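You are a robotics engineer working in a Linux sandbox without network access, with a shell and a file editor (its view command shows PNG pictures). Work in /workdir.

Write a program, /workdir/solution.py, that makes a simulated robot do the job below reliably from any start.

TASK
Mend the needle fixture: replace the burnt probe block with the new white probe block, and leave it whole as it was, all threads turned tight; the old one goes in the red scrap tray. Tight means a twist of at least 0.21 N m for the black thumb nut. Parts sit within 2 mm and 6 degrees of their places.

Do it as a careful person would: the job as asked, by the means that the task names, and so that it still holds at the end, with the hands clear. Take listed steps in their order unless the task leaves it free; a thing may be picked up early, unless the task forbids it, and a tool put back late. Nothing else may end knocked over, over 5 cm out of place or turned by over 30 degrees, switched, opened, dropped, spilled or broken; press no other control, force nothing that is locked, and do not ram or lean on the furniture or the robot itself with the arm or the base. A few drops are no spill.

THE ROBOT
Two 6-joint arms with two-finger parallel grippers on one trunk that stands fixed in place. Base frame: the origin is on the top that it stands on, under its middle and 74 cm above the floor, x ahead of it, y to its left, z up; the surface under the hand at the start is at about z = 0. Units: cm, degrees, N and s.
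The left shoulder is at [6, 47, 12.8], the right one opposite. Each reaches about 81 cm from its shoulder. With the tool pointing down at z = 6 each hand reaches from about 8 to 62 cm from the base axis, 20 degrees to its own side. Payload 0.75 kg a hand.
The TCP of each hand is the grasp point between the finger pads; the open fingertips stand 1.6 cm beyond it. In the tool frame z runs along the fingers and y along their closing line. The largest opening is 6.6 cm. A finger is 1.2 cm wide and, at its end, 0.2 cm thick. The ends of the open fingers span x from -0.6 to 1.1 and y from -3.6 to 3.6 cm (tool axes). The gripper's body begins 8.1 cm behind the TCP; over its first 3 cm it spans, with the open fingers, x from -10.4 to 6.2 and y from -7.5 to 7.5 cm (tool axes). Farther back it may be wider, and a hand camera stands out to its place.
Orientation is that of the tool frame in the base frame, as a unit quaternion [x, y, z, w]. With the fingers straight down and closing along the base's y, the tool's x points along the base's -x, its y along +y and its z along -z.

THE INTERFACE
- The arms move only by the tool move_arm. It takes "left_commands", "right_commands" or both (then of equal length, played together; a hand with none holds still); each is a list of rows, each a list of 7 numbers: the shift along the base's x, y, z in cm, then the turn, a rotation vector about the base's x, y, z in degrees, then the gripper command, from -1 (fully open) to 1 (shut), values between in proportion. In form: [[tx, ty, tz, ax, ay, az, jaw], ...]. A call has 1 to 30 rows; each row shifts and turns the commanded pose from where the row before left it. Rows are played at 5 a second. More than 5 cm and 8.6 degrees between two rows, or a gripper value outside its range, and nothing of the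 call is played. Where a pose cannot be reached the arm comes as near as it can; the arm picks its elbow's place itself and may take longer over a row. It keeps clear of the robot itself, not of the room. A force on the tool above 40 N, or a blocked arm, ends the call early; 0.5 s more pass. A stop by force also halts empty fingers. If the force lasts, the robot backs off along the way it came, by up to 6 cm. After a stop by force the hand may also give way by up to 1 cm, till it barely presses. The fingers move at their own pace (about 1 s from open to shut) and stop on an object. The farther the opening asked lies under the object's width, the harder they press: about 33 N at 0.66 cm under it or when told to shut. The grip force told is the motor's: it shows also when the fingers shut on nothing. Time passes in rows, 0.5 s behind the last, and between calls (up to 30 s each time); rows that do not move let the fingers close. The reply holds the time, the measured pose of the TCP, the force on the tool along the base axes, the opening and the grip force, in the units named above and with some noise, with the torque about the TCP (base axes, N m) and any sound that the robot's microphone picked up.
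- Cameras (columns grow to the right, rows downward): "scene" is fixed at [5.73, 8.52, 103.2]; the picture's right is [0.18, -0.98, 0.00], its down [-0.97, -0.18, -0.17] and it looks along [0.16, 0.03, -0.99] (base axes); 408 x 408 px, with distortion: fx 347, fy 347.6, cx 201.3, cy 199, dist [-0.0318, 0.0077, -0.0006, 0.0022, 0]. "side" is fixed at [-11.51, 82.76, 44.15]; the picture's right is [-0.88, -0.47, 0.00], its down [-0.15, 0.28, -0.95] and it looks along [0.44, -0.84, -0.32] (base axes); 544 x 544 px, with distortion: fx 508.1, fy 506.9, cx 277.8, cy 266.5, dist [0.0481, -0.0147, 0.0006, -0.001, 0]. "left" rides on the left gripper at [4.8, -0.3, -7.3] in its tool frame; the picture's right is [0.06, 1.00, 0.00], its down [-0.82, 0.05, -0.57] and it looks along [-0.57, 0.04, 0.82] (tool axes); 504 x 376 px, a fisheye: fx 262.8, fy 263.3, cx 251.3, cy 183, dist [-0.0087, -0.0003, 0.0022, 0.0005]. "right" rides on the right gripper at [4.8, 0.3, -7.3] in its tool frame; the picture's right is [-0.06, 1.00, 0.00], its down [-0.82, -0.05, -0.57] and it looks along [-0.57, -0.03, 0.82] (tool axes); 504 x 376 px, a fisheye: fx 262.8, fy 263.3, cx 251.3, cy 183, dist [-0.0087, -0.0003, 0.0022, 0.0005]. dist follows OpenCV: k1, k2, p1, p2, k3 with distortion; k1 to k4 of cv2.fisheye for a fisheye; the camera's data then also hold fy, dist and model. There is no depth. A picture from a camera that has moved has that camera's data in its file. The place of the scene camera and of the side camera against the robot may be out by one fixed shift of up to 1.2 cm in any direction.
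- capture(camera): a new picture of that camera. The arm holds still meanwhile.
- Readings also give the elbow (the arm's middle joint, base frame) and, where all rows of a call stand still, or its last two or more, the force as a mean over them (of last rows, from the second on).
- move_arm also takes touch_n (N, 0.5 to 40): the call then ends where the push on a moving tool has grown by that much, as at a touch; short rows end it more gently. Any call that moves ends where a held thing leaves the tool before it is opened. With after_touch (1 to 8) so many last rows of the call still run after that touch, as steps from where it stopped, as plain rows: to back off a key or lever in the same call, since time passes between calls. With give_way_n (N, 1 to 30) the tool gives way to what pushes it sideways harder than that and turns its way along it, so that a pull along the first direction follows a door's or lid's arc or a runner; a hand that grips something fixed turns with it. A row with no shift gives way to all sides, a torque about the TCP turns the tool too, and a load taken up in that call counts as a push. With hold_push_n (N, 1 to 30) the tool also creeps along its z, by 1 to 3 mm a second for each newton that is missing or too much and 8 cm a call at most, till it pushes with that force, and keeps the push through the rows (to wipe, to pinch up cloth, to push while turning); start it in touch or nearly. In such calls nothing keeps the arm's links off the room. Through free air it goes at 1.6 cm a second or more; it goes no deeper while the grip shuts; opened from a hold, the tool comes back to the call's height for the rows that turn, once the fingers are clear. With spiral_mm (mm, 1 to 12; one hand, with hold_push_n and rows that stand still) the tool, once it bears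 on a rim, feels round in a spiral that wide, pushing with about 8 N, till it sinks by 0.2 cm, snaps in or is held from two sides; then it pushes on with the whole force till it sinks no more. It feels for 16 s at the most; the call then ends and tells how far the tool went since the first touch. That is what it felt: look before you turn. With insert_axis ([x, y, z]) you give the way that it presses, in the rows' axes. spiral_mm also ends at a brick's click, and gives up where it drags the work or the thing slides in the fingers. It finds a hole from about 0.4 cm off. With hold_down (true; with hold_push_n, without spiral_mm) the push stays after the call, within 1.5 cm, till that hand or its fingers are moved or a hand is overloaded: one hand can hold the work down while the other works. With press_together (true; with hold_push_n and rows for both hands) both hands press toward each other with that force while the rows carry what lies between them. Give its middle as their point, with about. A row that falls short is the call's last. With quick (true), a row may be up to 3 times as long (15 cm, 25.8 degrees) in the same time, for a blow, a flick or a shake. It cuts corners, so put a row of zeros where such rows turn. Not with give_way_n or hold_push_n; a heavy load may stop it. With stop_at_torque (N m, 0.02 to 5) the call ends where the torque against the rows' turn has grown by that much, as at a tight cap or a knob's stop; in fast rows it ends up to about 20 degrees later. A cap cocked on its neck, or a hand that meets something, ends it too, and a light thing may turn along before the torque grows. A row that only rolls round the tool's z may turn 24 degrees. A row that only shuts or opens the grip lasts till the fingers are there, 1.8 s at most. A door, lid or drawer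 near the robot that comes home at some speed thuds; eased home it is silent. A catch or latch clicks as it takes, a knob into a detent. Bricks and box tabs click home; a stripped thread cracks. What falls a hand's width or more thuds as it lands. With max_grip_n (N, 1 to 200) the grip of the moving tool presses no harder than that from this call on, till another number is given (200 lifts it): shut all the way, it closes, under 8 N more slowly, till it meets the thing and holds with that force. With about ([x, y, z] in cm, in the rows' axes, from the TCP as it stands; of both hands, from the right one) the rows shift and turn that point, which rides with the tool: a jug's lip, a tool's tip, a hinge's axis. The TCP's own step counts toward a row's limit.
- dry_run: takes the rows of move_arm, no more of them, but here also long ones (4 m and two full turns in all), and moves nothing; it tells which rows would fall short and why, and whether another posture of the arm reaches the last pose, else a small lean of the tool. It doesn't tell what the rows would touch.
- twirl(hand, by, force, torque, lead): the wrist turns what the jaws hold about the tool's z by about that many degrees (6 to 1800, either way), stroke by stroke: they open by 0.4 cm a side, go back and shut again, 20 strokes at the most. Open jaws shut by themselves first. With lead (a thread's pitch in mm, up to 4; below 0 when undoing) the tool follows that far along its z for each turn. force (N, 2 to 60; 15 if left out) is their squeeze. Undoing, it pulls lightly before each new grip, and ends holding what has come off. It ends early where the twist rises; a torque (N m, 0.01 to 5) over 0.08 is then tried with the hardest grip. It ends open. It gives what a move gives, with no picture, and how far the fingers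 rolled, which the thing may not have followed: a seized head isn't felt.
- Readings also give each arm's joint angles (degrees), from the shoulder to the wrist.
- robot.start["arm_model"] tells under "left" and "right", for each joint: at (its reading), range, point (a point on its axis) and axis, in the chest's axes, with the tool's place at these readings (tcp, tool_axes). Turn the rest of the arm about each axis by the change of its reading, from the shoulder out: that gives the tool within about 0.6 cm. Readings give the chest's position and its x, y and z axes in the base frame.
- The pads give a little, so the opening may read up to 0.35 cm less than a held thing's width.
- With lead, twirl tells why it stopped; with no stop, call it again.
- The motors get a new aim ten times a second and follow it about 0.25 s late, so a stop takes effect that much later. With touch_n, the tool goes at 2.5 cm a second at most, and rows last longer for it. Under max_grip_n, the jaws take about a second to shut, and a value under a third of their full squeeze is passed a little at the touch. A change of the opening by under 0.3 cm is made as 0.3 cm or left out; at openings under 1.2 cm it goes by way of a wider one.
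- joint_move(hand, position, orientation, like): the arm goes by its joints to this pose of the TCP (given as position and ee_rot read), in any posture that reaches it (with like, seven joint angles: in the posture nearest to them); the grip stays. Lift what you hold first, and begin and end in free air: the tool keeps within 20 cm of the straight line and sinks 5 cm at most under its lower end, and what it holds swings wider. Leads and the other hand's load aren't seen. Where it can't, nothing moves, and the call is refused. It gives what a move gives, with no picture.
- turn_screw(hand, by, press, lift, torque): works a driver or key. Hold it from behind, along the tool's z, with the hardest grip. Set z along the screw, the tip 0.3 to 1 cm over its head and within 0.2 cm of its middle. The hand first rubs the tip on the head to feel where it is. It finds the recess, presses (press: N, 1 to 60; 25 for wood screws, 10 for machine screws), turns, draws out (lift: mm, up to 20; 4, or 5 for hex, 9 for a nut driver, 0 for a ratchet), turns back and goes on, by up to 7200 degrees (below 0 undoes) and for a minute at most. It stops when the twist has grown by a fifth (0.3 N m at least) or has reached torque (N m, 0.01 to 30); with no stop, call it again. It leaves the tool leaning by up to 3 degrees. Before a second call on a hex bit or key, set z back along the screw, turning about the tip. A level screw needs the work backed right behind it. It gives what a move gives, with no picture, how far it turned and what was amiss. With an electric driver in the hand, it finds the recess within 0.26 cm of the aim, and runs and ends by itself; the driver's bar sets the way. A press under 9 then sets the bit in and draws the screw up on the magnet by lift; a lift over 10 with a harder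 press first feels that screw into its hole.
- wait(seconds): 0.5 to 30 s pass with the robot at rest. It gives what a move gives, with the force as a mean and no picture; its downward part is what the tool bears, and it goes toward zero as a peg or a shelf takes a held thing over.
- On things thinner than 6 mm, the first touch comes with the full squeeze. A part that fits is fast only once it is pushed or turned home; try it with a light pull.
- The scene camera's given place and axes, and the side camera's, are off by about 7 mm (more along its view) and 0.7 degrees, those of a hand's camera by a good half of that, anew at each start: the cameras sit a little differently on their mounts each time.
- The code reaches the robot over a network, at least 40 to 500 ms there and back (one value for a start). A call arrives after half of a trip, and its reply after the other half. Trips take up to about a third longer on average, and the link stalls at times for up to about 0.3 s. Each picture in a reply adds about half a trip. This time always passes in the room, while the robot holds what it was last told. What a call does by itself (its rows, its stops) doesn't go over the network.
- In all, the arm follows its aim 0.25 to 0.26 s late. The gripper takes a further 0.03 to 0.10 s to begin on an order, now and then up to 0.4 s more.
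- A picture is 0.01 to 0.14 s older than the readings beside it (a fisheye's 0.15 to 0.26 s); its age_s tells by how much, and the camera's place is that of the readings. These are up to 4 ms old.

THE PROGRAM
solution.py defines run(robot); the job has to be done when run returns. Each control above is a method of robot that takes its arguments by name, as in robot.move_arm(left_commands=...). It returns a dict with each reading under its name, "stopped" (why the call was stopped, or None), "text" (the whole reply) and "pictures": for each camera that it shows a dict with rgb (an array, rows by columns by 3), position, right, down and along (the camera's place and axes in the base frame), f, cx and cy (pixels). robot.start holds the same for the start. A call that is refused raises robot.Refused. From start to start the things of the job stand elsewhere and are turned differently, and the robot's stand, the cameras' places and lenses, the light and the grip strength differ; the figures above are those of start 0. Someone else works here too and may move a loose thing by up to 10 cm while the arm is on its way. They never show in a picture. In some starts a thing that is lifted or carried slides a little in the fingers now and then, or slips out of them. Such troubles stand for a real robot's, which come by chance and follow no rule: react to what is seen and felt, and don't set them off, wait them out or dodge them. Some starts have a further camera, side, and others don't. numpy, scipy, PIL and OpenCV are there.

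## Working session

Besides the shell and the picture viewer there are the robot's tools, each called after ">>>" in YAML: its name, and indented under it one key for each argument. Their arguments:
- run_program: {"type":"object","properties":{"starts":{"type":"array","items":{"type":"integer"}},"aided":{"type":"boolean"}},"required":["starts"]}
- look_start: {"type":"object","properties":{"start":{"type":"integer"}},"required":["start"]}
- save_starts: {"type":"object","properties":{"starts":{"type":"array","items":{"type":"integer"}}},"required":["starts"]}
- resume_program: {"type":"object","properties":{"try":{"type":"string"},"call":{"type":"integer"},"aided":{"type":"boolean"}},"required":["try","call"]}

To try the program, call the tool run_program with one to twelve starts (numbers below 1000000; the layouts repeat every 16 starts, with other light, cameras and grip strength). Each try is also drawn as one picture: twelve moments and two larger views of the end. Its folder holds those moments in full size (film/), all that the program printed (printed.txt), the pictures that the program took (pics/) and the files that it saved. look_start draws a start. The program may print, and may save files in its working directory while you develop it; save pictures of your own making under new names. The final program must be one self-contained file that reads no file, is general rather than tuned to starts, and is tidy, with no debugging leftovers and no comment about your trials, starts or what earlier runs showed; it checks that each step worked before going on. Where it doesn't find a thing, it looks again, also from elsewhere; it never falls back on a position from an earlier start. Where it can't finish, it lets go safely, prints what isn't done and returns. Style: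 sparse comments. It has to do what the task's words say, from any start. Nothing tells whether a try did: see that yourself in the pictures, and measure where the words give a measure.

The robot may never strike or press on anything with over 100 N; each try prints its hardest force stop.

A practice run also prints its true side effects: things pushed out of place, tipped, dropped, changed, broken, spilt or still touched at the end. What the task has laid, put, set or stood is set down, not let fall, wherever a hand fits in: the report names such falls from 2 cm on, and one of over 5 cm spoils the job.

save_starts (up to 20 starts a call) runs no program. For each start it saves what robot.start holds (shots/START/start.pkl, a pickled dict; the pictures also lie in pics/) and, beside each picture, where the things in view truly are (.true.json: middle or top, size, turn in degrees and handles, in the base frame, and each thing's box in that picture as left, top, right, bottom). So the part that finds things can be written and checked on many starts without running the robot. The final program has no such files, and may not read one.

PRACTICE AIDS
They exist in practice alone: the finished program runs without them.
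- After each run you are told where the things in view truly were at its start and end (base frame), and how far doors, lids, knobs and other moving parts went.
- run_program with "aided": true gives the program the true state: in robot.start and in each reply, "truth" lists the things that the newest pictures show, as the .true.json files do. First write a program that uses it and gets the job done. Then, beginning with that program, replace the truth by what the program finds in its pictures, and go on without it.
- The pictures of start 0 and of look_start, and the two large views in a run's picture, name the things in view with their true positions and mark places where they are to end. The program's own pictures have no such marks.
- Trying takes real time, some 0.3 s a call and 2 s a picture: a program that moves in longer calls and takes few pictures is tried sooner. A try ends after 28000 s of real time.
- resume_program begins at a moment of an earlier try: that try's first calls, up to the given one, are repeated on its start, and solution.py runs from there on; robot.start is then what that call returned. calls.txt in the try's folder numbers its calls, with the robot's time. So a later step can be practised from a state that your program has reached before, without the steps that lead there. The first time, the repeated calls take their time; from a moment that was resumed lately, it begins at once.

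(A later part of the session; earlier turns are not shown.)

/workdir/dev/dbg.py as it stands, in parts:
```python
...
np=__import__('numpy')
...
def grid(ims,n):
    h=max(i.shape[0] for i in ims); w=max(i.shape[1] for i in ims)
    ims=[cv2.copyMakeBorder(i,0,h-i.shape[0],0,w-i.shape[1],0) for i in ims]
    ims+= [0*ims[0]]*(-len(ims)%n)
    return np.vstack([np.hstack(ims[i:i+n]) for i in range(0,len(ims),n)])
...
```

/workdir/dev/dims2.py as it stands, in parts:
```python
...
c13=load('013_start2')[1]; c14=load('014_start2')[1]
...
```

```bash
cd /workdir/dev; cat vis.py; cat parts.py
```

```text
class View:
    """A picture with its lens."""

    def __init__(self, pic):
        self.rgb = np.asarray(pic['rgb'], np.float32)
        self.soft = cv2.GaussianBlur(self.rgb, (0, 0), 0.6)
        self.f = np.array([pic['f'], pic.get('fy', pic['f'])])
        self.c = np.array([pic['cx'], pic['cy']])
        self.k = np.r_[pic.get('dist', []), np.zeros(5)]
        self.fisheye = pic.get('model') == 'fisheye'
        axes = np.array([pic['right'], pic['down'], pic['along']]).T
        self.given = pose_of(Rot.from_matrix(axes).as_matrix(), pic['position'])
        self.size = np.array(self.rgb.shape[1::-1])

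    def project(self, P):
        xy, z, k = P[..., :2], P[..., 2], self.k
        if self.fisheye:
            r = np.maximum(np.linalg.norm(xy, axis=-1), 1e-9)
            a = np.arctan2(r, z)
            s = a * a
            uv = xy * (a * (1 + s * (k[0] + s * (k[1] + s * (k[2] + s * k[3])))) / r)[..., None]
        else:
            x, y = np.moveaxis(np.clip(xy / np.maximum(z, 1e-3)[..., None], -1.5, 1.5), -1, 0)
            s = x * x + y * y
            g = 1 + s * (k[0] + s * (k[1] + s * k[4]))
            uv = np.stack([x * g + 2 * k[2] * x * y + k[3] * (s + 2 * x * x),
                           y * g + 2 * k[3] * x * y + k[2] * (s + 2 * y * y)], -1)
        return uv * self.f + self.c

    def inside(self, uv, margin=3):
        ok = np.all((uv > margin) & (uv < self.size - 1 - margin), -1)
        if self.fisheye:
            ok &= np.linalg.norm(uv - self.c, axis=-1) < 1.0 * self.f[0]
        return ok

    def sample(self, uv, image=None):
        image = self.soft if image is None else image
        m = uv.reshape(-1, uv.shape[-2], 2).astype(np.float32)
        out = cv2.remap(image, m, None, cv2.INTER_CUBIC, borderMode=cv2.BORDER_REPLICATE)
        return out.reshape(uv.shape[:-1] + image.shape[2:])


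# the way the colour changes on stepping onto a face; ANY takes every step
STEPS = np.array([[0, 0, 0], [-1, 2, -1], [1, 1, -2], [-1, 0, 1], [-1, -1, -1], [1, 1, 1], [2, -1, -1]], float)
STEPS[1:] /= np.linalg.norm(STEPS[1:], axis=1)[:, None]
ANY, GREEN, YELLOW, BLUE, DARK, LIGHT, RED = range(7)
X, Y, Z = np.eye(3)


class Shape:
    """Points on the edges of a part, and the boxes that hide what lies behind it."""

    def __init__(self):
        self.rows, self.boxes = [], []

    def points(self, P, T, inward, face, kind, hidden=None, weight=1.0):
        """`face` must look at the camera and `hidden` away from it for the edge to count."""
        n = len(P)
        cols = [P, T, inward, face, np.zeros(3) if hidden is None else hidden, [kind], [weight]]
        self.rows.append(np.hstack([np.broadcast_to(c, (n, np.shape(c)[-1])) for c in cols]))

    def line(self, a, b, inward, face, kind, hidden=None, weight=1.0, pitch=0.3, trim=0.15):
        a, b = np.array(a, float), np.array(b, float)
        length = np.linalg.norm(b - a)
        s = np.linspace(trim, length - trim, max(2, int(round(length / pitch))))
        self.points(a + s[:, None] * (b - a) / length, (b - a) / length, inward, face, kind, hidden, weight)

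    def frame(self, x, y, z, half_x, half_y, kind, hole=False, crease=None, **more):
        for n, t, h, w in ((X, Y, half_x, half_y), (Y, X, half_y, half_x)):
            for s in (-1, 1):
                mid = np.array([x, y, z]) + s * h * n
                out = -s * n if hole else s * n
                ends = mid - w * t, mid + w * t
                if crease is None:
                    self.line(*ends, -out, Z, kind, **more)
                else:
                    self.line(*ends, -out, Z, kind, hidden=out, **more)
                    self.line(*ends, -out, out, crease, **dict(more, weight=0.5))

    def belt(self, x, y, z, half_x, half_y, inward, kind, **more):
        for n, t, h, w in ((X, Y, half_x, half_y), (Y, X, half_y, half_x)):
            for s in (-1, 1):
                mid = np.array([x, y, z]) + s * h * n
                self.line(mid - w * t, mid + w * t, inward, s * n, kind, **more)

    def uprights(self, x, y, z0, z1, half_x, half_y, kind, **more):
        for sx in (-1, 1):
            for sy in (-1, 1):
                ends = [[x + sx * half_x, y + sy * half_y, z] for z in (z0, z1)]
                self.line(*ends, -sy * Y, sx * X, kind, hidden=sy * Y, **more)
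                self.line(*ends, -sx * X, sy * Y, kind, hidden=sx * X, **more)

    def ring(self, x, y, z, radius, kind, side=0, count=32, weight=1.0):
        """A level circle: side 1 counts where the wall is seen, -1 where it isn't."""
        a = np.arange(count) * 2 * np.pi / count
        out = np.c_[np.cos(a), np.sin(a), 0 * a]
        self.points([x, y, z] + radius * out, np.cross(Z, out), Z if side > 0 else -out,
                    out if side > 0 else Z, kind, out if side < 0 else None, weight)

    def box(self, x, y, z0, z1, half_x, half_y):
        self.boxes.append((np.array([x - half_x, y - half_y, z0]), np.array([x + half_x, y + half_y, z1])))

    def table(self):
        return np.vstack(self.rows)


def shaded(P, eye, boxes, pad=-0.03):
    """Which points have one of the boxes between them and the eye."""
    out = np.zeros(len(P), bool)
    d = eye - P
    d = np.where(np.abs(d) < 1e-9, 1e-9, d)
    for lo, hi in boxes:
        a, b = (lo - pad - P) / d, (hi + pad - P) / d
        near, far = np.minimum(a, b).max(1), np.maximum(a, b).min(1)
        out |= (far > np.maximum(near, 0)) & (near < 1)
    return out


def seen_edges(view, shape, T, mask=None, others=()):
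    """The edge points in sight with the part at T (camera frame): rows, pixels and inward normals."""
    E = shape.table()
    eye = inv(T)[:3, 3]
    ray = eye - E[:, :3]
    ray /= np.linalg.norm(ray, axis=1)[:, None]
    front = (ray * E[:, 9:12]).sum(1)
    E = E[((front > 0.1) | ~E[:, 9:12].any(1)) & ((ray * E[:, 12:15]).sum(1) <= 0)]
    E = E[~shaded(E[:, :3], eye, shape.boxes)]
    for other, pose in others:
        E = E[~shaded(apply(inv(pose) @ T, E[:, :3]), inv(pose)[:3, 3], other.boxes, 0.12)]
    uv = view.project(apply(T, E[:, :3]))
    ok = view.inside(uv)
    if mask is not None:
        at = np.clip(np.round(uv).astype(int), 0, view.size - 1)
        ok &= mask[at[:, 1], at[:, 0]] == 0
    E, uv = E[ok], uv[ok]
    t = view.project(apply(T, E[:, :3] + 0.01 * E[:, 3:6])) - uv
    n = np.c_[-t[:, 1], t[:, 0]] / np.maximum(np.linalg.norm(t, axis=1), 1e-9)[:, None]
    side = ((view.project(apply(T, E[:, :3] + 0.01 * E[:, 6:9])) - uv) * n).sum(1)
    return E, uv, n * np.where(side < 0, -1, 1)[:, None]


def find_steps(view, E, uv, n, reach):
    """Offset along the normal and strength of the likeliest colour step at each edge point."""
    s = np.arange(-reach - 1, reach + 1.01, 0.5)
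    t = np.c_[n[:, 1], -n[:, 0]]
    line = uv[:, None] + s[None, :, None] * n[:, None]
    profile = sum(view.sample(line + k * t[:, None]) for k in (-1.2, 0, 1.2)) / 3
    slope, s = profile[:, 2:] - profile[:, :-2], s[1:-1]
    kind = E[:, 15].astype(int)
    size = np.linalg.norm(slope, axis=2)
    signed = np.einsum('nsc,nc->ns', slope, STEPS[kind])
    g = np.where(kind[:, None] == ANY, size, signed)
    peak = (g[:, 1:-1] >= g[:, :-2]) & (g[:, 1:-1] > g[:, 2:])
    score = peak * np.sqrt(np.maximum(g[:, 1:-1], 0)) * np.exp(-0.5 * (s[1:-1] / reach) ** 2)
    i, r = score.argmax(1) + 1, np.arange(len(E))
    strength = np.where(score.max(1) > 0, g[r, i], 0)
    j = np.clip(i[:, None] + np.arange(-2, 3), 1, len(s) - 2)
    j = j[r, size[r[:, None], j].argmax(1)]
    crest = (size[r, j] >= size[r, j - 1]) & (size[r, j] >= size[r, j + 1])
    a, b, c = (np.where(crest, size[r, j + k], g[r, i + k]) for k in (-1, 0, 1))
    part = np.clip(0.5 * (a - c) / np.minimum(a - 2 * b + c, -1e-6), -0.5, 0.5)
    return s[np.where(crest, j, i)] + 0.5 * part, strength


def nudge(d, pivot):
    R = rot(d[3:])
    return pose_of(R, d[:3] + pivot - R @ pivot)


def edge_slopes(view, T, P, n, pivot):
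    """How far the points move along their normals as the part shifts and turns about the pivot."""
    Q = apply(T, P)
    uv = view.project(Q)
    g = np.stack([((view.project(Q + 1e-3 * a) - uv) * n).sum(1) for a in T[:3, :3].T], 1) / 1e-3
    return np.c_[g, np.cross(P - pivot, g)]


def fit(view, shape, T0, sigma, mask=None, others=(), reaches=(8, 5, 3, 2, 2), pivot=(0, 0, 0), start=None):
    """Pose of a part in the camera frame, from its edges; sigma says how far it may lie from T0."""
    pivot, prior = np.array(pivot, float), np.diag(1 / np.square(sigma))
    T = T0 if start is None else start
    share, count, H = 0, 0, prior
    for reach in reaches:
        E, uv, n = seen_edges(view, shape, T, mask, others)
        if len(E) < 8:
            return Fit(T, 0, 0, prior)
        offset, strength = find_steps(view, E, uv, n, reach)
        goal = uv + offset[:, None] * n
        trust = E[:, 16] * np.clip((strength - 2) / 6, 0, 1)
        for scale in np.maximum(0.5, reach * np.array([0.6, 0.4, 0.25, 0.2])):
            miss = ((goal - view.project(apply(T, E[:, :3]))) * n).sum(1)
            w = trust / (1 + (miss / scale) ** 2) ** 2 / (2 * scale) ** 2
            J = edge_slopes(view, T, E[:, :3], n, pivot)
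            D = inv(T0) @ T
            off = np.r_[apply(D, pivot) - pivot, rotvec(D[:3, :3])]
            H = J.T @ (w[:, None] * J) + prior
            T = T @ nudge(np.linalg.solve(H, J.T @ (w * miss) - prior @ off), pivot)
        good = (np.abs(miss) < 1) & (strength > 3)
        share, count = E[good, 16].sum() / E[:, 16].sum(), int(good.sum())
    return Fit(T, share, count, H)


class Fit:
    def __init__(self, pose, share, count, info):
        self.pose, self.share, self.count = pose, share, count
        self.spread = np.sqrt(np.diag(np.linalg.inv(info)))


def best_shifts(view, shape, T, mask=None, others=(), reach=30, keep=3):
    """Poses like T, moved across the view to where the part's edges meet colour steps."""
    E, uv, n = seen_edges(view, shape, T, mask, others)
    if len(E) < 8:
        return [T]
    blur = cv2.GaussianBlur(view.rgb, (0, 0), 2.0)
    gx, gy = (cv2.Sobel(blur, cv2.CV_32F, *d) / 8 for d in ((1, 0), (0, 1)))
    E, uv, n = (a[::max(1, len(E) // 200)] for a in (E, uv, n))
    Q = apply(T, E[:, :3])
    depth = np.median(np.linalg.norm(Q, axis=1))
    steps = np.arange(-reach, reach + 1, 2.0) * depth / view.f[0]
    shifts = np.stack(np.meshgrid(steps, steps, [0], indexing='ij'), -1).reshape(-1, 3) @ T[:3, :3].T
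    at = view.project(Q[None] + shifts[:, None])
    slope = view.sample(at, gx) * n[:, :1] + view.sample(at, gy) * n[:, 1:]
    kind = E[:, 15].astype(int)
    g = np.where(kind == ANY, 0.3 * np.linalg.norm(slope, axis=2), (slope * STEPS[kind]).sum(2))
    score = (np.tanh(g / 4) * view.inside(at)).sum(1).reshape(len(steps), -1).astype(np.float32)
    tops = np.flatnonzero(score == cv2.dilate(score, np.ones((5, 5))))
    tops = tops[np.argsort(-score.ravel()[tops])][:keep]
    return [pose_of(T[:3, :3], T[:3, 3] + shifts[i]) for i in tops]


def locate(view, shape, T0, sigma, mask=None, others=(), reach=30, pivot=(0, 0, 0)):
    starts = best_shifts(view, shape, T0, mask, others, reach)
    fits = [fit(view, shape, T0, sigma, mask, others, pivot=pivot, start=s) for s in starts + [T0]]
    return max(fits, key=lambda f: f.count * f.share)
FINGER = np.array([[0.598, -0.007, 1.662], [-0.305, -0.006, 1.614], [-0.162, 0.011, 1.510],
                   [-2.433, 0.643, -4.751], [0.879, 0.247, 1.585], [1.778, 2.191, -2.902]])
STUD_X, STUD_TOP = 8.8, 7.0
BASE_TOP, POCKET_FLOOR = 3.0, 1.8
PLATE_HEIGHT, NUT_HEIGHT, NUT_RADIUS = 2.6, 1.5, 1.45


def finger_shape(width):
    s = Shape()
    for k in (-1, 1):
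        W = (FINGER + [0, width / 2, 0]) * [1, k, 1]
        s.line(W[0], W[1], k * Y, np.zeros(3), DARK, pitch=0.08, trim=0.12)
        s.line(W[2], W[3], k * Y, np.zeros(3), DARK, pitch=0.15)
        s.line(W[4], W[5], -X, np.zeros(3), DARK, pitch=0.12)
    return s


def finger_mask(view, T, width):
    mask = np.zeros(view.rgb.shape[:2], np.uint8)
    outline = np.vstack([FINGER[[0, 1, 3]], [[-3.3, 0.9, -7], [-1, 8, -7], [2.5, 9, -5], [2.3, 2.4, -3.4]], FINGER[[5, 4]]])
    for k in (-1, 1):
        pts = (outline + [0, width / 2, 0]) * [1, k, 1]
        P = np.vstack([np.linspace(a, b, 12) for a, b in zip(pts, np.roll(pts, -1, 0))])
        cv2.fillPoly(mask, [np.round(view.project(apply(T, P))).astype(np.int32)], 1)
    return cv2.dilate(mask, np.ones((7, 7), np.uint8))


def add_plate(s, z):
    top, under = z + PLATE_HEIGHT, z + 1.7
    s.frame(0, 0, top, 10, 2.7, GREEN, crease=ANY)
    s.uprights(0, 0, z, top, 10, 2.7, GREEN)
    for x in (-5, 0, 5):
        s.frame(x, 0, top, 1.51, 0.96, LIGHT, hole=True)
    for k in (-1, 1):
        s.line([k * 10, -2.7, z], [k * 10, 2.7, z], Z, k * X, GREEN)
        s.line([-7.6, k * 2.7, under], [7.6, k * 2.7, under], Z, k * Y, GREEN)
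        for j in (-1, 1):
            s.line([j * 7.6, k * 2.7, z], [j * 10, k * 2.7, z], Z, k * Y, GREEN)
        s.box(k * 8.8, 0, z, top, 1.2, 2.7)
    s.box(0, 0, under, top, 10, 2.7)
    return s


def add_nut(s, x, z):
    s.ring(x, 0, z + NUT_HEIGHT, NUT_RADIUS, DARK, -1)
    s.ring(x, 0, z, NUT_RADIUS, DARK, 1)
    s.box(x, 0, z, z + NUT_HEIGHT, 1.05, 1.05)
    return s


def fixture_shape(plate=True, nuts=()):
    s = Shape()
    s.frame(0, 0, BASE_TOP, 11, 5.2, ANY)
    s.belt(0, 0, POCKET_FLOOR, 11, 5.2, -Z, BLUE)
    s.belt(0, 0, 0, 11, 5.2, Z, BLUE, weight=0.3)
    s.frame(0, -4.18, BASE_TOP, 4.57, 0.53, YELLOW)
    s.box(0, 0, 0, BASE_TOP, 11, 5.2)
    if plate:
        add_plate(s, BASE_TOP)
    for end in nuts:
        add_nut(s, end * STUD_X, BASE_TOP + PLATE_HEIGHT)
    return s
```

```bash
cd /workdir/dev; cat arm.py; cat ex.py; cat e9.py; cat e10.py
```

```text
SLACK = np.radians([0.1, 1.0, 0.25, 0.15, 0.2, 0.2])
FINE = np.radians([0.05, 0.15, 0.15, 0.2, 0.2, 0.25])
OPENING = 6.6


def read_pose(reply, hand):
    return pose_of(Rot.from_quat(reply[hand + '_ee_rot']).as_matrix(), reply[hand + '_position'])


class Arm:
    def __init__(self, link, hand):
        self.link, self.hand = link, hand
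        self.chain = Chain(link.start, hand)
        self.bias = np.zeros(6)
        self.sense = np.sign(self.chain.axis[5, 2])
        read = read_pose(link.start, hand)
        plumb = downward(read[:3, 3], 0)
        self.aim = self.chain.solve(pose_of(rot(0.7 * gap(plumb, read)[3:]) @ plumb[:3, :3], read[:3, 3]), self.joints)
        self.lead, self.way = self.aim - self.joints, np.zeros(6)
        self.jaw = -1.0
        self.mount = self.given_mount = inv(read_pose(link.start, hand)) @ View(link.start['pictures'][hand]).given
        self.cov = None

    @property
    def joints(self):
        seed = np.radians(self.link.last[self.hand + '_joint angles'])[self.chain.keep]
        return self.chain.solve(read_pose(self.link.last, self.hand), seed)

    @property
    def pose(self):
        return self.chain.forward(self.joints + self.bias)

    @property
    def width(self):
        return self.link.last[self.hand + '_width']

    def play(self, rows, **options):
        return self.link.move_arm(**{self.hand + '_commands': [[*map(float, r), self.jaw] for r in rows]}, **options)

    def move(self, goal, step=2.5, rest=1, free=True, **options):
        q = self.joints
        here = self.chain.forward(q + self.bias)
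        g = gap(goal, here)
        n = max(2, int(np.ceil(max(np.linalg.norm(g[:3]) / step, np.degrees(np.linalg.norm(g[3:])) / 6))))
        rows, aim, way = [], self.aim, self.way
        for k in range(1, n + 1):
            T = pose_of(rot(g[3:] * k / n) @ here[:3, :3], here[:3, 3] + g[:3] * k / n)
            nxt = self.chain.solve(T, q + self.bias) - self.bias
            way = np.where(np.abs(nxt - q) * n > FINE, np.sign(nxt - q), way)
            q = nxt
            new = q + self.lead + (way if k > 1 else (way + self.way) / 2) * SLACK
            d = gap(self.chain.forward(new), self.chain.forward(aim))
            d[3:] = np.degrees(d[3:])
            m = int(max(np.linalg.norm(d[:3]) / 4.9, np.linalg.norm(d[3:]) / 8.5)) + 1
            rows += [d / m] * m
            aim = new
        rows += [np.zeros(6)] * rest
        for i in range(0, len(rows), 30):
            reply = self.play(rows[i:i + 30], **options)
            if reply['stopped'] or 'out of reach' in reply['text']:
                print('STOP', self.hand, reply['stopped'], reply['text'][-200:])
                self.resync()
                return reply
        self.aim, self.way = aim, way
        if free:
            self.lead = self.lead + 0.6 * (aim - self.joints - way * SLACK - self.lead)
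        return reply

    def shift_aim(self, d):
        T = self.chain.forward(self.aim)
        T[:3, 3] += d
        self.aim = self.chain.solve(T, self.aim)

    def stroke(self, to, width=None, rise=0.0, step=23, **options):
        """Set the fingers, then turn the last joint alone to an angle."""
        angle = to * self.sense - np.degrees(self.aim[5])
        n = max(1, int(np.ceil(abs(angle) / step)))
        rows = [[0, 0, rise, 0, 0, 0, self.jaw]] if width and rise else []
        if width is not None:
            self.jaw = float(np.clip(1 - 2 * width / OPENING, -1, 1))
            rows.append([0] * 6 + [self.jaw])
        if rise and not width:
            rows.append([0, 0, rise, 0, 0, 0, self.jaw])
        rows += [[0, 0, 0, *(self.chain.jacobian(self.aim)[1][3:, 5] * angle / n).tolist(), self.jaw]] * n
        reply = self.link.move_arm(**{self.hand + '_commands': rows}, **options)
        self.aim[5] += np.radians(angle)
        self.shift_aim([0, 0, rise])
        if reply['stopped']:
            self.resync()
        return reply

    def lower(self, depth, touch, step=0.4):
        n = min(30, int(np.ceil(depth / step)))
        reply = self.play([[0, 0, -depth / n, 0, 0, 0]] * n, touch_n=touch)
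        if reply['stopped']:
            self.shift_aim([0, 0, reply[self.hand + '_position'][2] - self.chain.forward(self.aim)[2, 3]])
        else:
            self.shift_aim([0, 0, -depth])
        return reply

    def resync(self):
        self.aim, self.way = self.joints, np.zeros(6)

    def settle(self, goal, tol=0.08, tries=8, rise=0.2, lean=0.7):
        for k in range(tries):
            self.move(goal)
            e = gap(goal, self.pose)
            if np.hypot(*e[:2]) < tol and abs(e[2]) < rise and np.degrees(np.linalg.norm(e[3:])) < lean:
                break
        return k + 1

    def grip(self, width, **options):
        self.jaw = float(np.clip(1 - 2 * width / OPENING, -1, 1))
        return self.play([np.zeros(6)] * 2, **options)

    def view(self):
        return View(self.link.capture(camera=self.hand)['pictures'][self.hand])

    def calibrate(self, view):
        T0, shape = inv(self.given_mount), finger_shape(self.width)
        sigma = np.r_[[0.35] * 3, [np.radians(0.25)] * 3]
        starts = [s for dz in (-0.5, 0, 0.5) for s in best_shifts(view, shape, T0 @ flat(0, 0, dz, 0), reach=24, keep=1)]
        f = max((fit(view, shape, T0, sigma, pivot=self.given_mount[:3, 3], start=s) for s in starts), key=lambda f: f.count)
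        self.mount = inv(f.pose)
        return f

    def learn(self, seen, fixture, still=True):
        q = self.joints
        if self.cov is None:
            J = self.chain.jacobian(q)[1][:3]
            self.cov = np.diag(np.square(np.r_[np.zeros(6), 1.5, 1.5, np.radians(2)]))
            self.cov[:6, :6] = np.linalg.inv(np.diag(np.radians([1.5, 1.2, 1.5, 3, 3, 4]) ** -2.0) + J.T @ J / 0.6 ** 2)
            self.anchor = np.array([*fixture[:2, 3], yaw_of(fixture)])
        if not still:
            self.cov[6:, 6:] += np.diag(np.square([3, 3, 0.2]))
        T, J = self.chain.jacobian(q + self.bias)
        measured = flat(*self.anchor[:2], 0, self.anchor[2]) @ inv(seen) @ inv(self.mount)
        arm = T[:3, 3] - [*self.anchor[:2], 0]
        H = np.c_[J, -np.r_[X, 0, 0, 0], -np.r_[Y, 0, 0, 0], -np.r_[np.cross(Z, arm), Z]]
        noise = np.diag(np.square(np.r_[[0.12] * 3, np.radians([0.3] * 3)]))
        K = self.cov @ H.T @ np.linalg.inv(H @ self.cov @ H.T + noise)
        e = gap(measured, T)
        d = K @ e
        self.cov = self.cov - K @ H @ self.cov
        self.bias, self.anchor = self.bias + d[:6], self.anchor + d[6:]
        return e

    def look(self, shape, guess, sigma, reach=20, others=()):
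        view = self.view()
        eye = self.pose @ self.mount
        mask = finger_mask(view, inv(self.mount), self.width)
        f = locate(view, shape, inv(eye) @ guess, sigma, mask, others, reach)
        return f


def yaw_of(T):
    return np.arctan2(T[1, 0], T[0, 0])
np.set_printoptions(precision=2, suppress=True, linewidth=200)
def dg(g):
    return np.r_[g[:3], np.degrees(g[3:])]
def see(a, shape, F, first=False, still=True, quiet=False):
    f = a.look(shape, F, [2, 2, 2, .08, .08, .08] if first else [.5, .5, .5, .02, .02, .02], 45 if first else 14)
    e = a.learn(f.pose, F, still)
    N = a.pose @ a.mount @ f.pose
    if not quiet or f.share < .8: print('see', f.count, round(f.share, 2), 'innov', dg(e), 'F', N[:3, 3], np.degrees(rotvec(N[:3, :3])))
    return N
def say(tag, a, F):
    o = a.link.last; h = a.hand; P = inv(F) @ a.pose
    print(tag, o['time_s'], 'tcp', P[:3, 3], 'z', np.degrees(P[:2, 2]), 'j6', o[h + '_joint angles'][6], 'F', o[h + '_contact_force'], o[h + '_ft_torque'], 'w', o[h + '_width'], o[h + '_gripper_force'], [l for l in o['text'].split('\n') if not l.startswith(('left_', 'right_', 'chest', 'time_s', 'left joints', 'right joints'))] or '')
def tr(a, names=('black thumb nut', 'needle fixture')):
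    o = a.link.capture(camera=a.hand)
    print('   truth', [(t['name'][:9], t['centre'], t['yaw'], t['tilt']) for t in o['truth'] if t['name'] in names and 'centre' in t])
def centre(a, p, tol=.1, tries=4):
    for k in range(tries):
        P = a.pose; e = p - P[:3, 3]; lean = np.degrees(np.hypot(*P[:2, 2]))
        if np.hypot(*e[:2]) < tol and abs(e[2]) < .2 and lean < .8: break
        a.move(downward(p, yaw_of(P) + np.pi))
    return k
def undo(a, F, end, nuts, yaw):
    x = end * 8.8; sh = fixture_shape(True, nuts)
    a.move(F @ downward([x * .3, 0, 16], yaw), step=4); F = see(a, sh, F, True)
    a.move(F @ downward([x, 0, 13], yaw)); F = see(a, sh, F)
    a.grip(4.2)
    centre(a, apply(F, [x, 0, 9.5])); F = see(a, sh, F)
    sh = fixture_shape(True, [n for n in nuts if n != end]); sh.box(x, 0, 5.6, 8.2, 1.4, 1.4)
    a.stroke(-160)
    for k in range(14):
        F = see(a, sh, F, still=False, quiet=True)
        n = centre(a, apply(F, [x, 0, 7.6 + min(k, 11) * .089])); say(f'at {n}', a, F)
        a.stroke(160, 0, max_grip_n=25); say('turn', a, F); assert a.width > 2.4
        if k >= 8:
            tr(a)
            z0 = a.pose[2, 3]; P = a.pose; P[2, 3] += 1; a.move(P, step=.5, free=False); say('pull', a, F)
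            if a.pose[2, 3] - z0 > .6: break
        a.stroke(-160, 4.2)
    P = a.pose; P[2, 3] += 2.5; a.move(P, step=1); say('lifted', a, F); tr(a)
    return F
def turn_to(a, p, yaw):
    a.stroke(a.sense * np.degrees(a.chain.solve(downward(p, yaw), np.r_[a.aim[:5], 0])[5]))
def put(a, p, yaw, z, F, w=4.5):
    turn_to(a, p, yaw)
    a.move(downward([*p[:2], a.pose[2, 3]], yaw)); a.move(downward([*p[:2], z + 1.2], yaw))
    a.lower(3.5, 3); say('put', a, np.eye(4)); a.grip(w); a.view()
    for h in (4, 9):
        a.move(downward([*p[:2], z + h], yaw)); tr(a, NAMES)
NAMES = ('black thumb nut', 'green guide plate', 'burnt probe block', 'white probe block')
def run(robot):
    r = Log(robot)
    try:
        fx = thing(robot.start, 'green guide plate')[0]; F = flat(*fx['centre'][:2], 0, np.radians(fx['yaw']))
        L, R = Arm(r, 'left'), Arm(r, 'right')
        for a in (L, R):
            f = a.calibrate(View(robot.start['pictures'][a.hand])); print('cal', f.count, f.share)
        R.move(downward([27, -34, 18], np.radians(30)), step=4)
        F = undo(L, F, -1, (-1, 1), 0)
        put(L, [30, 26, 0], -.7, 2, F)
        L.move(downward([27, 34, 18], np.radians(-30)), step=4)
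        F2 = undo(R, F, 1, (1,), np.pi)
        put(R, [33, -18, 0], .7, 2, F)
        R.move(downward([27, -34, 18], np.radians(30)), step=4)
        r.mark('nuts', (L, R, F))
        a = L; sh = fixture_shape(True); a.grip(6.6)
        a.move(F @ downward([-3, 0, 16], 0), step=4); F = see(a, sh, F, True, False)
        a.move(F @ downward([0, 0, 10], 0)); F = see(a, sh, F)
        a.settle(F @ downward([0, 0, 7.6], 0), tol=.1, tries=4); F = see(a, sh, F)
        a.move(F @ downward([0, 0, 6.2], 0)); say('plate', a, F); a.view(); a.grip(0, max_grip_n=30); say('grip', a, F); a.view()
        for z in (7.2, 8.2, 9.5, 11):
            a.move(F @ downward([0, 0, z], 0), step=.5); say('lift', a, F); tr(a, NAMES); assert r.last['left_contact_force'][2] > -15
        put(a, [19, 20, 0], -np.pi / 2, 3.2, F, 6.6)
        r.mark('plate', (L, R, F))
        r.capture(camera='scene')
        for x, y, z, yaw in ((-4, 0, 14, 0), (0, 0, 9, 0), (-8.8, 0, 10, 0), (0, 0, 9, np.pi / 2), (-5, 0, 9, np.pi / 2)):
            a.move(F @ downward([x, y, z], yaw)); a.view()
        r.mark('end', (L, R, F))
    finally:
        r.save()
def centre(a, p, tol=.1, tries=4):
    for k in range(tries):
        P = a.pose; e = p - P[:3, 3]; lean = np.degrees(np.hypot(*P[:2, 2]))
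        if np.hypot(*e[:2]) < tol and abs(e[2]) < .2 and lean < .8: break
        a.move(downward(p, yaw_of(P) + np.pi))
    return k
def undo(a, F, end, nuts, yaw):
    x = end * 8.8; sh = fixture_shape(True, nuts)
    a.move(F @ downward([x * .3, 0, 16], yaw), step=4); F = see(a, sh, F, True)
    a.move(F @ downward([x, 0, 13], yaw)); F = see(a, sh, F)
    a.grip(4.2)
    centre(a, apply(F, [x, 0, 9.5])); F = see(a, sh, F)
    sh = fixture_shape(True, [n for n in nuts if n != end]); sh.box(x, 0, 5.6, 8.2, 1.4, 1.4)
    a.stroke(-160)
    for k in range(14):
        F = see(a, sh, F, still=False, quiet=True)
        n = centre(a, apply(F, [x, 0, 7.6 + min(k, 11) * .089])); say(f'at {n}', a, F)
        a.stroke(160, 0, max_grip_n=25); say('turn', a, F); assert a.width > 2.4
        if k >= 8:
            tr(a)
            z0 = a.pose[2, 3]; P = a.pose; P[2, 3] += 1; a.move(P, step=.5, free=False); say('pull', a, F)
            if a.pose[2, 3] - z0 > .6: break
        a.stroke(-160, 4.2)
    P = a.pose; P[2, 3] += 2.5; a.move(P, step=1); say('lifted', a, F); tr(a)
    return F
def turn_to(a, p, yaw):
    a.stroke(a.sense * np.degrees(a.chain.solve(downward(p, yaw), np.r_[a.aim[:5], 0])[5]))
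def put(a, p, yaw, z, F, w=4.5):
    turn_to(a, p, yaw)
    a.move(downward([*p[:2], a.pose[2, 3]], yaw)); a.move(downward([*p[:2], z + 1.2], yaw))
    a.lower(3.5, 3); say('put', a, np.eye(4)); a.grip(w); a.view()
    for h in (4, 9):
        a.move(downward([*p[:2], z + h], yaw)); tr(a, NAMES)
NAMES = ('black thumb nut', 'green guide plate', 'burnt probe block', 'white probe block')

def run(robot):
    r = Log(robot); r.before = 178
    try:
        print(list(robot.start))
        L, R, F = r.restore('/workdir/runs/013_start2/mark_end.pkl')
        a = L; sh = fixture_shape(False); sh.box(0, 0, 3, 4.6, 7, 1.3)
        a.move(F @ downward([0, 0, 9], 0)); a.grip(4.2); F = see(a, sh, F, still=False)
        a.settle(F @ downward([0, 0, 6.5], 0), tol=.1, tries=4); F = see(a, sh, F)
        a.move(F @ downward([0, 0, 4.95], 0), step=.6); say('block', a, F); a.view(); a.grip(0, max_grip_n=25); say('grip', a, F); a.view()
        for z in (5.8, 7, 9.5):
            a.move(F @ downward([0, 0, z], 0), step=.5); say('lift', a, F); tr(a, NAMES)
        a.move(F @ downward([0, -10, 9.5], 0)); a.view()
        put(a, [13.7, -6.3, 0], np.radians(-112), 3.6, F, 4.2)
        a.move(downward([16, 0, 16], np.radians(90))); a.view()
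        for x, y, z, yaw in ((-4, 0, 14, 0), (0, 0, 9, 0), (4, 0, 9, 0), (0, 0, 9, np.pi / 2), (0, 3, 9, np.pi / 2)):
            a.move(F @ downward([x, y, z], yaw)); a.view()
        a.move(downward([27, 34, 18], np.radians(-30)), step=4)
        r.capture(camera='scene')
        a = R; a.grip(6.6)
        for z, yaw in ((14, 140), (8, 140), (8, 185), (8, 230), (8, 275), (8, 320)):
            turn_to(a, [24.2, -23.4, z], np.radians(yaw))
            a.move(downward([24.2, -23.4, z], np.radians(yaw))); a.view()
        a.move(downward([36, -12, 20], np.radians(180 - 16))); a.view()
        r.mark('end', (L, R, F))
    finally:
        r.save()
```

```bash
cd /workdir/dev; cat dbg.py; cat dims2.py
```

```text
import cv2,sys,glob,json,os
np=__import__('numpy')
for _f in ('base','kin','vis'): exec(open(f'/workdir/dev/{_f}.py').read())
np.set_printoptions(precision=2,suppress=True,linewidth=200)
def reading(o, h):
    return pose_of(Rot.from_quat(o[h + '_ee_rot']).as_matrix(), o[h + '_position'])
def load(run):
    L=pickle.load(open(glob.glob(f'/workdir/runs/{run}*/log.pkl')[0],'rb')); out=[]; last=None
    for n,k,o in L:
        if 'left_position' in o: last=o
        if n=='capture': out.append((k['camera'],o['pictures'][k['camera']],last))
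    return L,out
def draw(view,items,f=3,crop=None,g=.8,mask=None):
    im=((view.rgb[...,::-1]/255)**g*255).astype(np.uint8)
    im=cv2.resize(im,None,fx=f,fy=f,interpolation=cv2.INTER_CUBIC)
    if mask is not None:
        cs,_=cv2.findContours(cv2.resize(mask,None,fx=f,fy=f),cv2.RETR_LIST,cv2.CHAIN_APPROX_NONE); cv2.drawContours(im,cs,-1,(255,255,0),1)
    for shape,T,*rest in items:
        E,uv,n=seen_edges(view,shape,T,*rest)
        if not len(E): continue
        off,st=find_steps(view,E,uv,n,2)
        for p,o,s in zip(uv,off,st):
            q=((p+.5)*f-.5)
            cv2.circle(im,(int(q[0]*16),int(q[1]*16)),20,(255,0,255) if abs(o)<1 and s>3 else (0,0,255),-1,cv2.LINE_AA,4)
    if crop: im=im[int(crop[1]*f):int(crop[3]*f),int(crop[0]*f):int(crop[2]*f)]
    return im
def grid(ims,n):
    h=max(i.shape[0] for i in ims); w=max(i.shape[1] for i in ims)
    ims=[cv2.copyMakeBorder(i,0,h-i.shape[0],0,w-i.shape[1],0) for i in ims]
    ims+= [0*ims[0]]*(-len(ims)%n)
    return np.vstack([np.hstack(ims[i:i+n]) for i in range(0,len(ims),n)])
def deg(g):
    g=np.array(g,float); g[...,3:]*=57.296; return g
class Fixed(Shape):
    def __init__(s,sh):
        t=sh.table(); s.t=np.c_[t[:,:17],np.arange(len(t))]; s.boxes=sh.boxes
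    def table(s): return s.t
def refine_dims(make,D,free,obs,sig,iters=4,reach=(5,3,2,2,2,2)):
    """obs: dicts with v,m,f (Fit), optional others"""
    D={k:v+(1e-3*np.sin(i*7.7+1) if k in free else 0) for i,(k,v) in enumerate(D.items())}
    for it in range(iters):
        base=Fixed(make(D)); dP=[(make({**D,k:D[k]+1e-6}).table()[:,:3]-base.t[:,:3])/1e-6 for k in free]
        H=np.eye(len(free))*1e-1; b=np.zeros(len(free)); res=[]
        for o in obs:
            oth=o.get('others',())
            o['f']=fit(o['v'],base,o['f'].pose,sig,o['m'],oth,reaches=(3,2)); T=o['f'].pose
            E,uv,n=seen_edges(o['v'],base,T,o['m'],oth)
            if len(E)<8: continue
            off,st=find_steps(o['v'],E,uv,n,reach[it]); i=E[:,17].astype(int)
            w=E[:,16]*np.clip((st-2)/6,0,1)/(1+(off/(reach[it]*.35))**2)**2
            J=edge_slopes(o['v'],T,E[:,:3],n,np.zeros(3)); JD=np.stack([(J[:,:3]*d[i]).sum(1) for d in dP],1)
            A=J.T@(w[:,None]*J)+np.diag(1/np.square(sig)); B=JD.T@(w[:,None]*J); Ai=np.linalg.inv(A)
            H+=JD.T@(w[:,None]*JD)-B@Ai@B.T; b+=JD.T@(w*off)-B@Ai@(J.T@(w*off)); res+=list(off[st>3])
        d=np.linalg.solve(H,b)
        for k,x in zip(free,d): D[k]+=x
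        print(it,round(np.median(np.abs(res)),3),{k:round(float(D[k]),3) for k in free})
    return D
exec(open('/workdir/dev/dbg.py').read()); exec(open('/workdir/dev/parts.py').read()); exec(open('/workdir/dev/arm.py').read())
class Lk: pass
def restore(path):
    u = pickle.Unpickler(open(path, 'rb')); u.persistent_load = lambda i: Lk() if i == 'link' else globals()[i]
    return u.load()
L,R,F=restore('/workdir/runs/014_start2/mark_end.pkl')
arms={'left':L,'right':R}
def ob(c):
    a=arms[c[0]]; a.link.last=c[2]; v=View(c[1]); return dict(v=v,eye=a.pose@a.mount,m=finger_mask(v,inv(a.mount),a.width),a=a)
c13=load('013_start2')[1]; c14=load('014_start2')[1]
def open_fix(D):
    s=Shape()
    s.frame(0,0,3,11,5.2,ANY); s.belt(0,0,1.8,11,5.2,-Z,BLUE); s.frame(0,-4.18,3,4.57,.53,YELLOW); s.box(0,0,0,3,11,5.2)
    for i in (-1,1):
        s.frame(i*5,0,D['bt'],D['bx'],D['by'],YELLOW if i>0 else BLUE,crease=ANY); s.box(i*5,0,3,D['bt'],1.8,1.3); s.box(i*5,0,4.6,5.9,1.3,.75)
        s.box(i*8.8,0,3,7,.3,.3)
        s.ring(i*8.8,0,D['st'],D['sr'],ANY,count=12)
        for j in (-1,1): s.ring(i*D['cx'],j*D['cy'],D['cz'],D['cr'],DARK,count=10)
    s.frame(0,0,3,D['px'],D['py'],ANY,hole=True)
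    return s
if __name__=='__main__':
    D=dict(bt=4.6,bx=1.8,by=1.3,st=7.,sr=.25,cx=10.,cy=4.2,cz=3.15,cr=.15,px=1.95,py=1.45)
    obs=[ob(c14[i]) for i in (12,13,14,15,16)]
    sig=[1,1,1,.05,.05,.05]
    for o in obs: o['f']=locate(o['v'],open_fix(D),inv(o['eye'])@F,sig,o['m'],reach=14); print(o['f'].count,o['f'].share)
    D=refine_dims(open_fix,D,list(D),obs,sig,iters=5)
    cv2.imwrite('/workdir/tmp/a.png',grid([draw(o['v'],[(open_fix(D),o['f'].pose,o['m'])],3,crop=(80,0,420,280)) for o in obs[:4]],2))
```

```bash
cd /workdir; cat mk.sh; ls runs; cat > tmp/v1.py <<'E'
exec(open('/workdir/dev/dims2.py').read().split("if __name__")[0])
print(len(c13),len(c14))
ims=[]
for i in (3,4,6,7,8,9,18,19,20,21,22,24):
    im=np.ascontiguousarray(c14[i][1]['rgb'][...,::-1]).astype(np.uint8); cv2.putText(im,str(i),(5,20),0,.7,(0,0,255),2); ims.append(im)
cv2.imwrite('/workdir/tmp/a.png',grid(ims,4))
E
python3 tmp/v1.py
```

```text
#!/bin/bash
cd /workdir; (echo "import cv2"; cat dev/base.py dev/kin.py dev/vis.py dev/parts.py dev/arm.py dev/ex.py dev/$1.py) > solution.py; date
002_start2
003_start0
003_start13
003_start2
003_start5
006_start2
007_start2
008_start2
009_start13
009_start2
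009_start5
009_start7
010_start2
011_start2
012_start2
013_start2
014_start2
52 25
```

View /workdir/tmp/a.png

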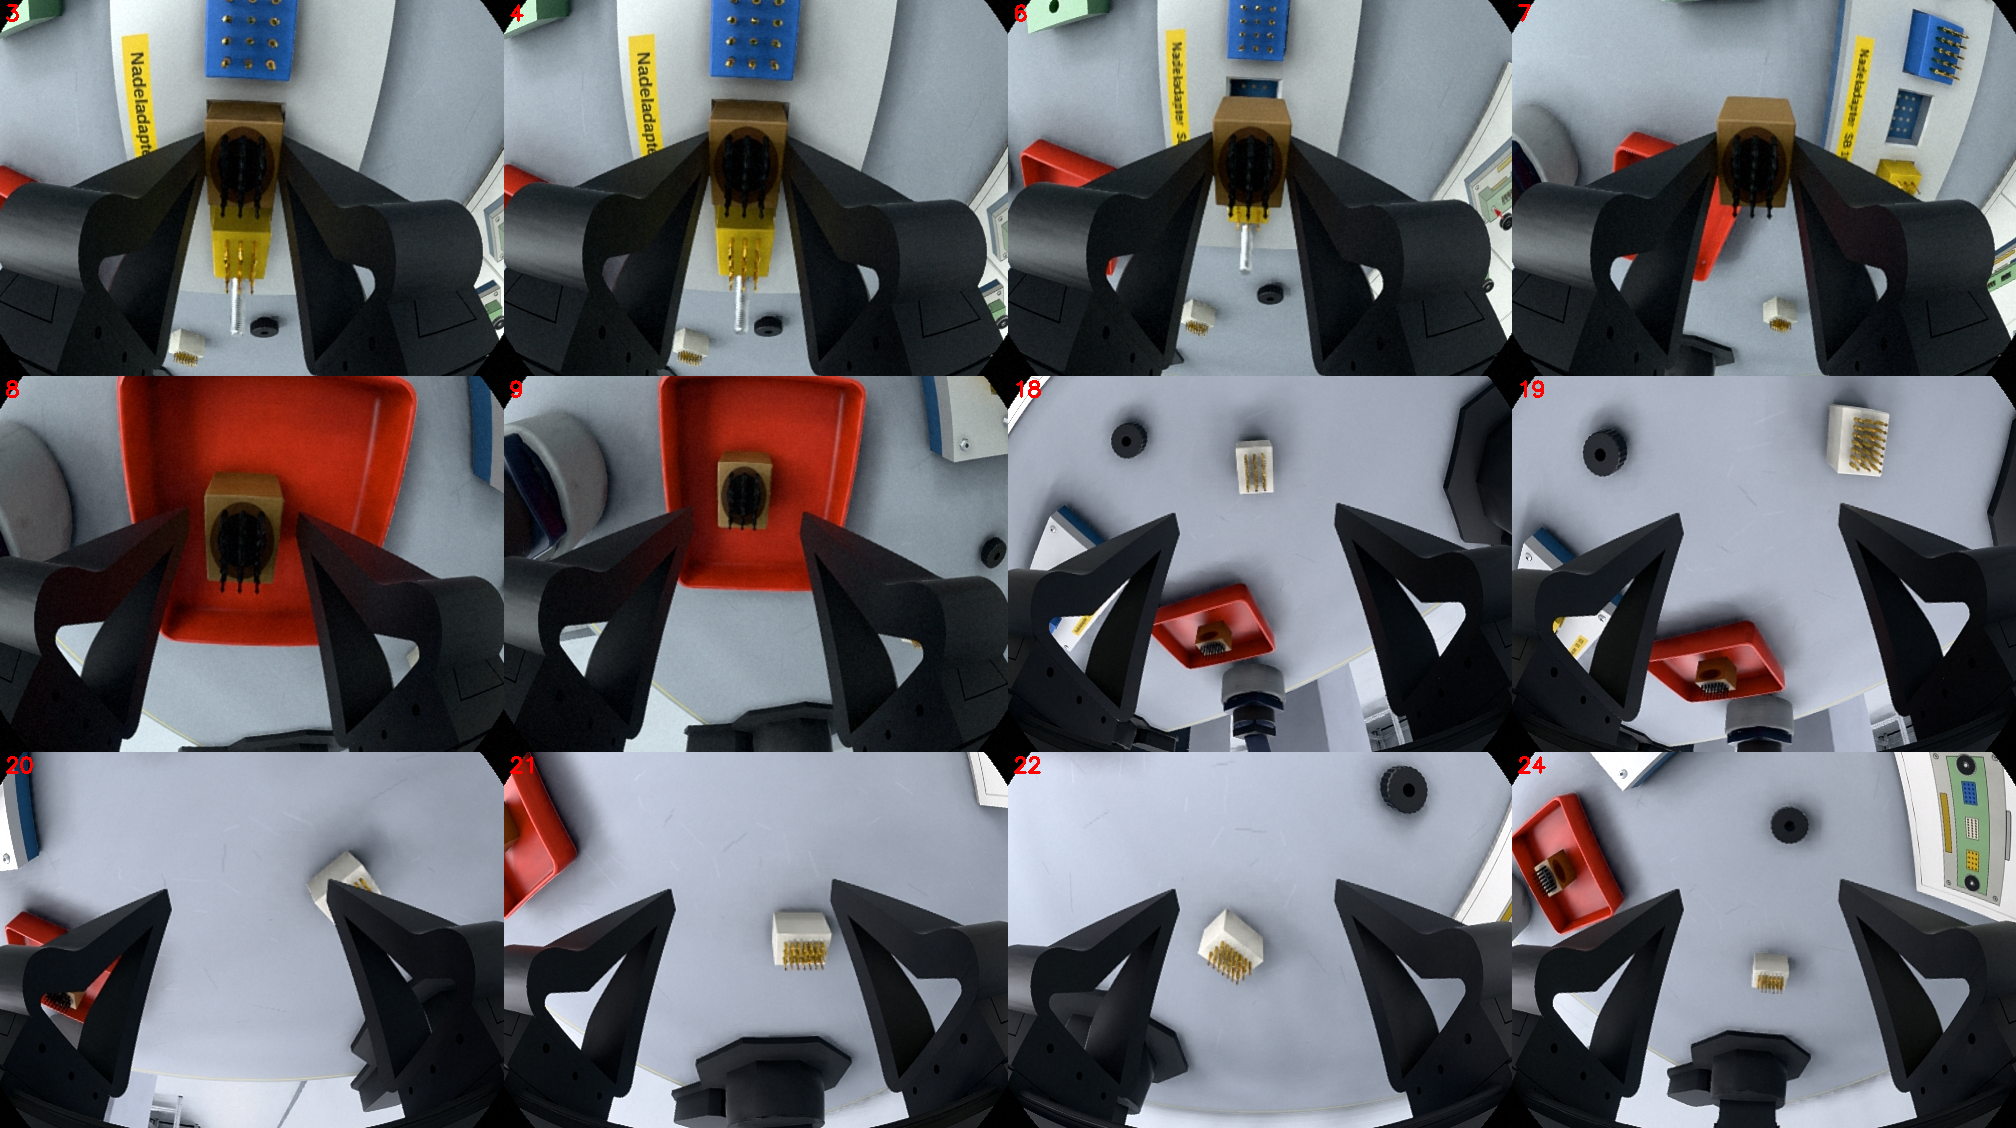

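View /workdir/start0/pics/000_scene.png

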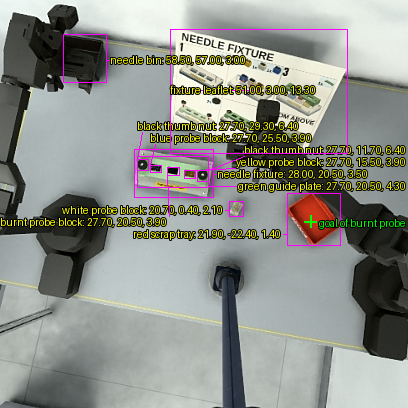

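```bash
cd /workdir; cat > tmp/v1.py <<'E'
exec(open('/workdir/dev/dims2.py').read().split("if __name__")[0])
ims=[]
for i in range(12,52):
    if c13[i][0]=='scene': continue
    im=np.ascontiguousarray(c13[i][1]['rgb'][...,::-1]).astype(np.uint8); im=cv2.resize(im,None,fx=.5,fy=.5,interpolation=cv2.INTER_AREA); cv2.putText(im,str(i),(5,20),0,.7,(0,0,255),2); ims.append(im)
cv2.imwrite('/workdir/tmp/a.png',grid(ims,7))
E
python3 tmp/v1.py
```

```text
(no output)
```

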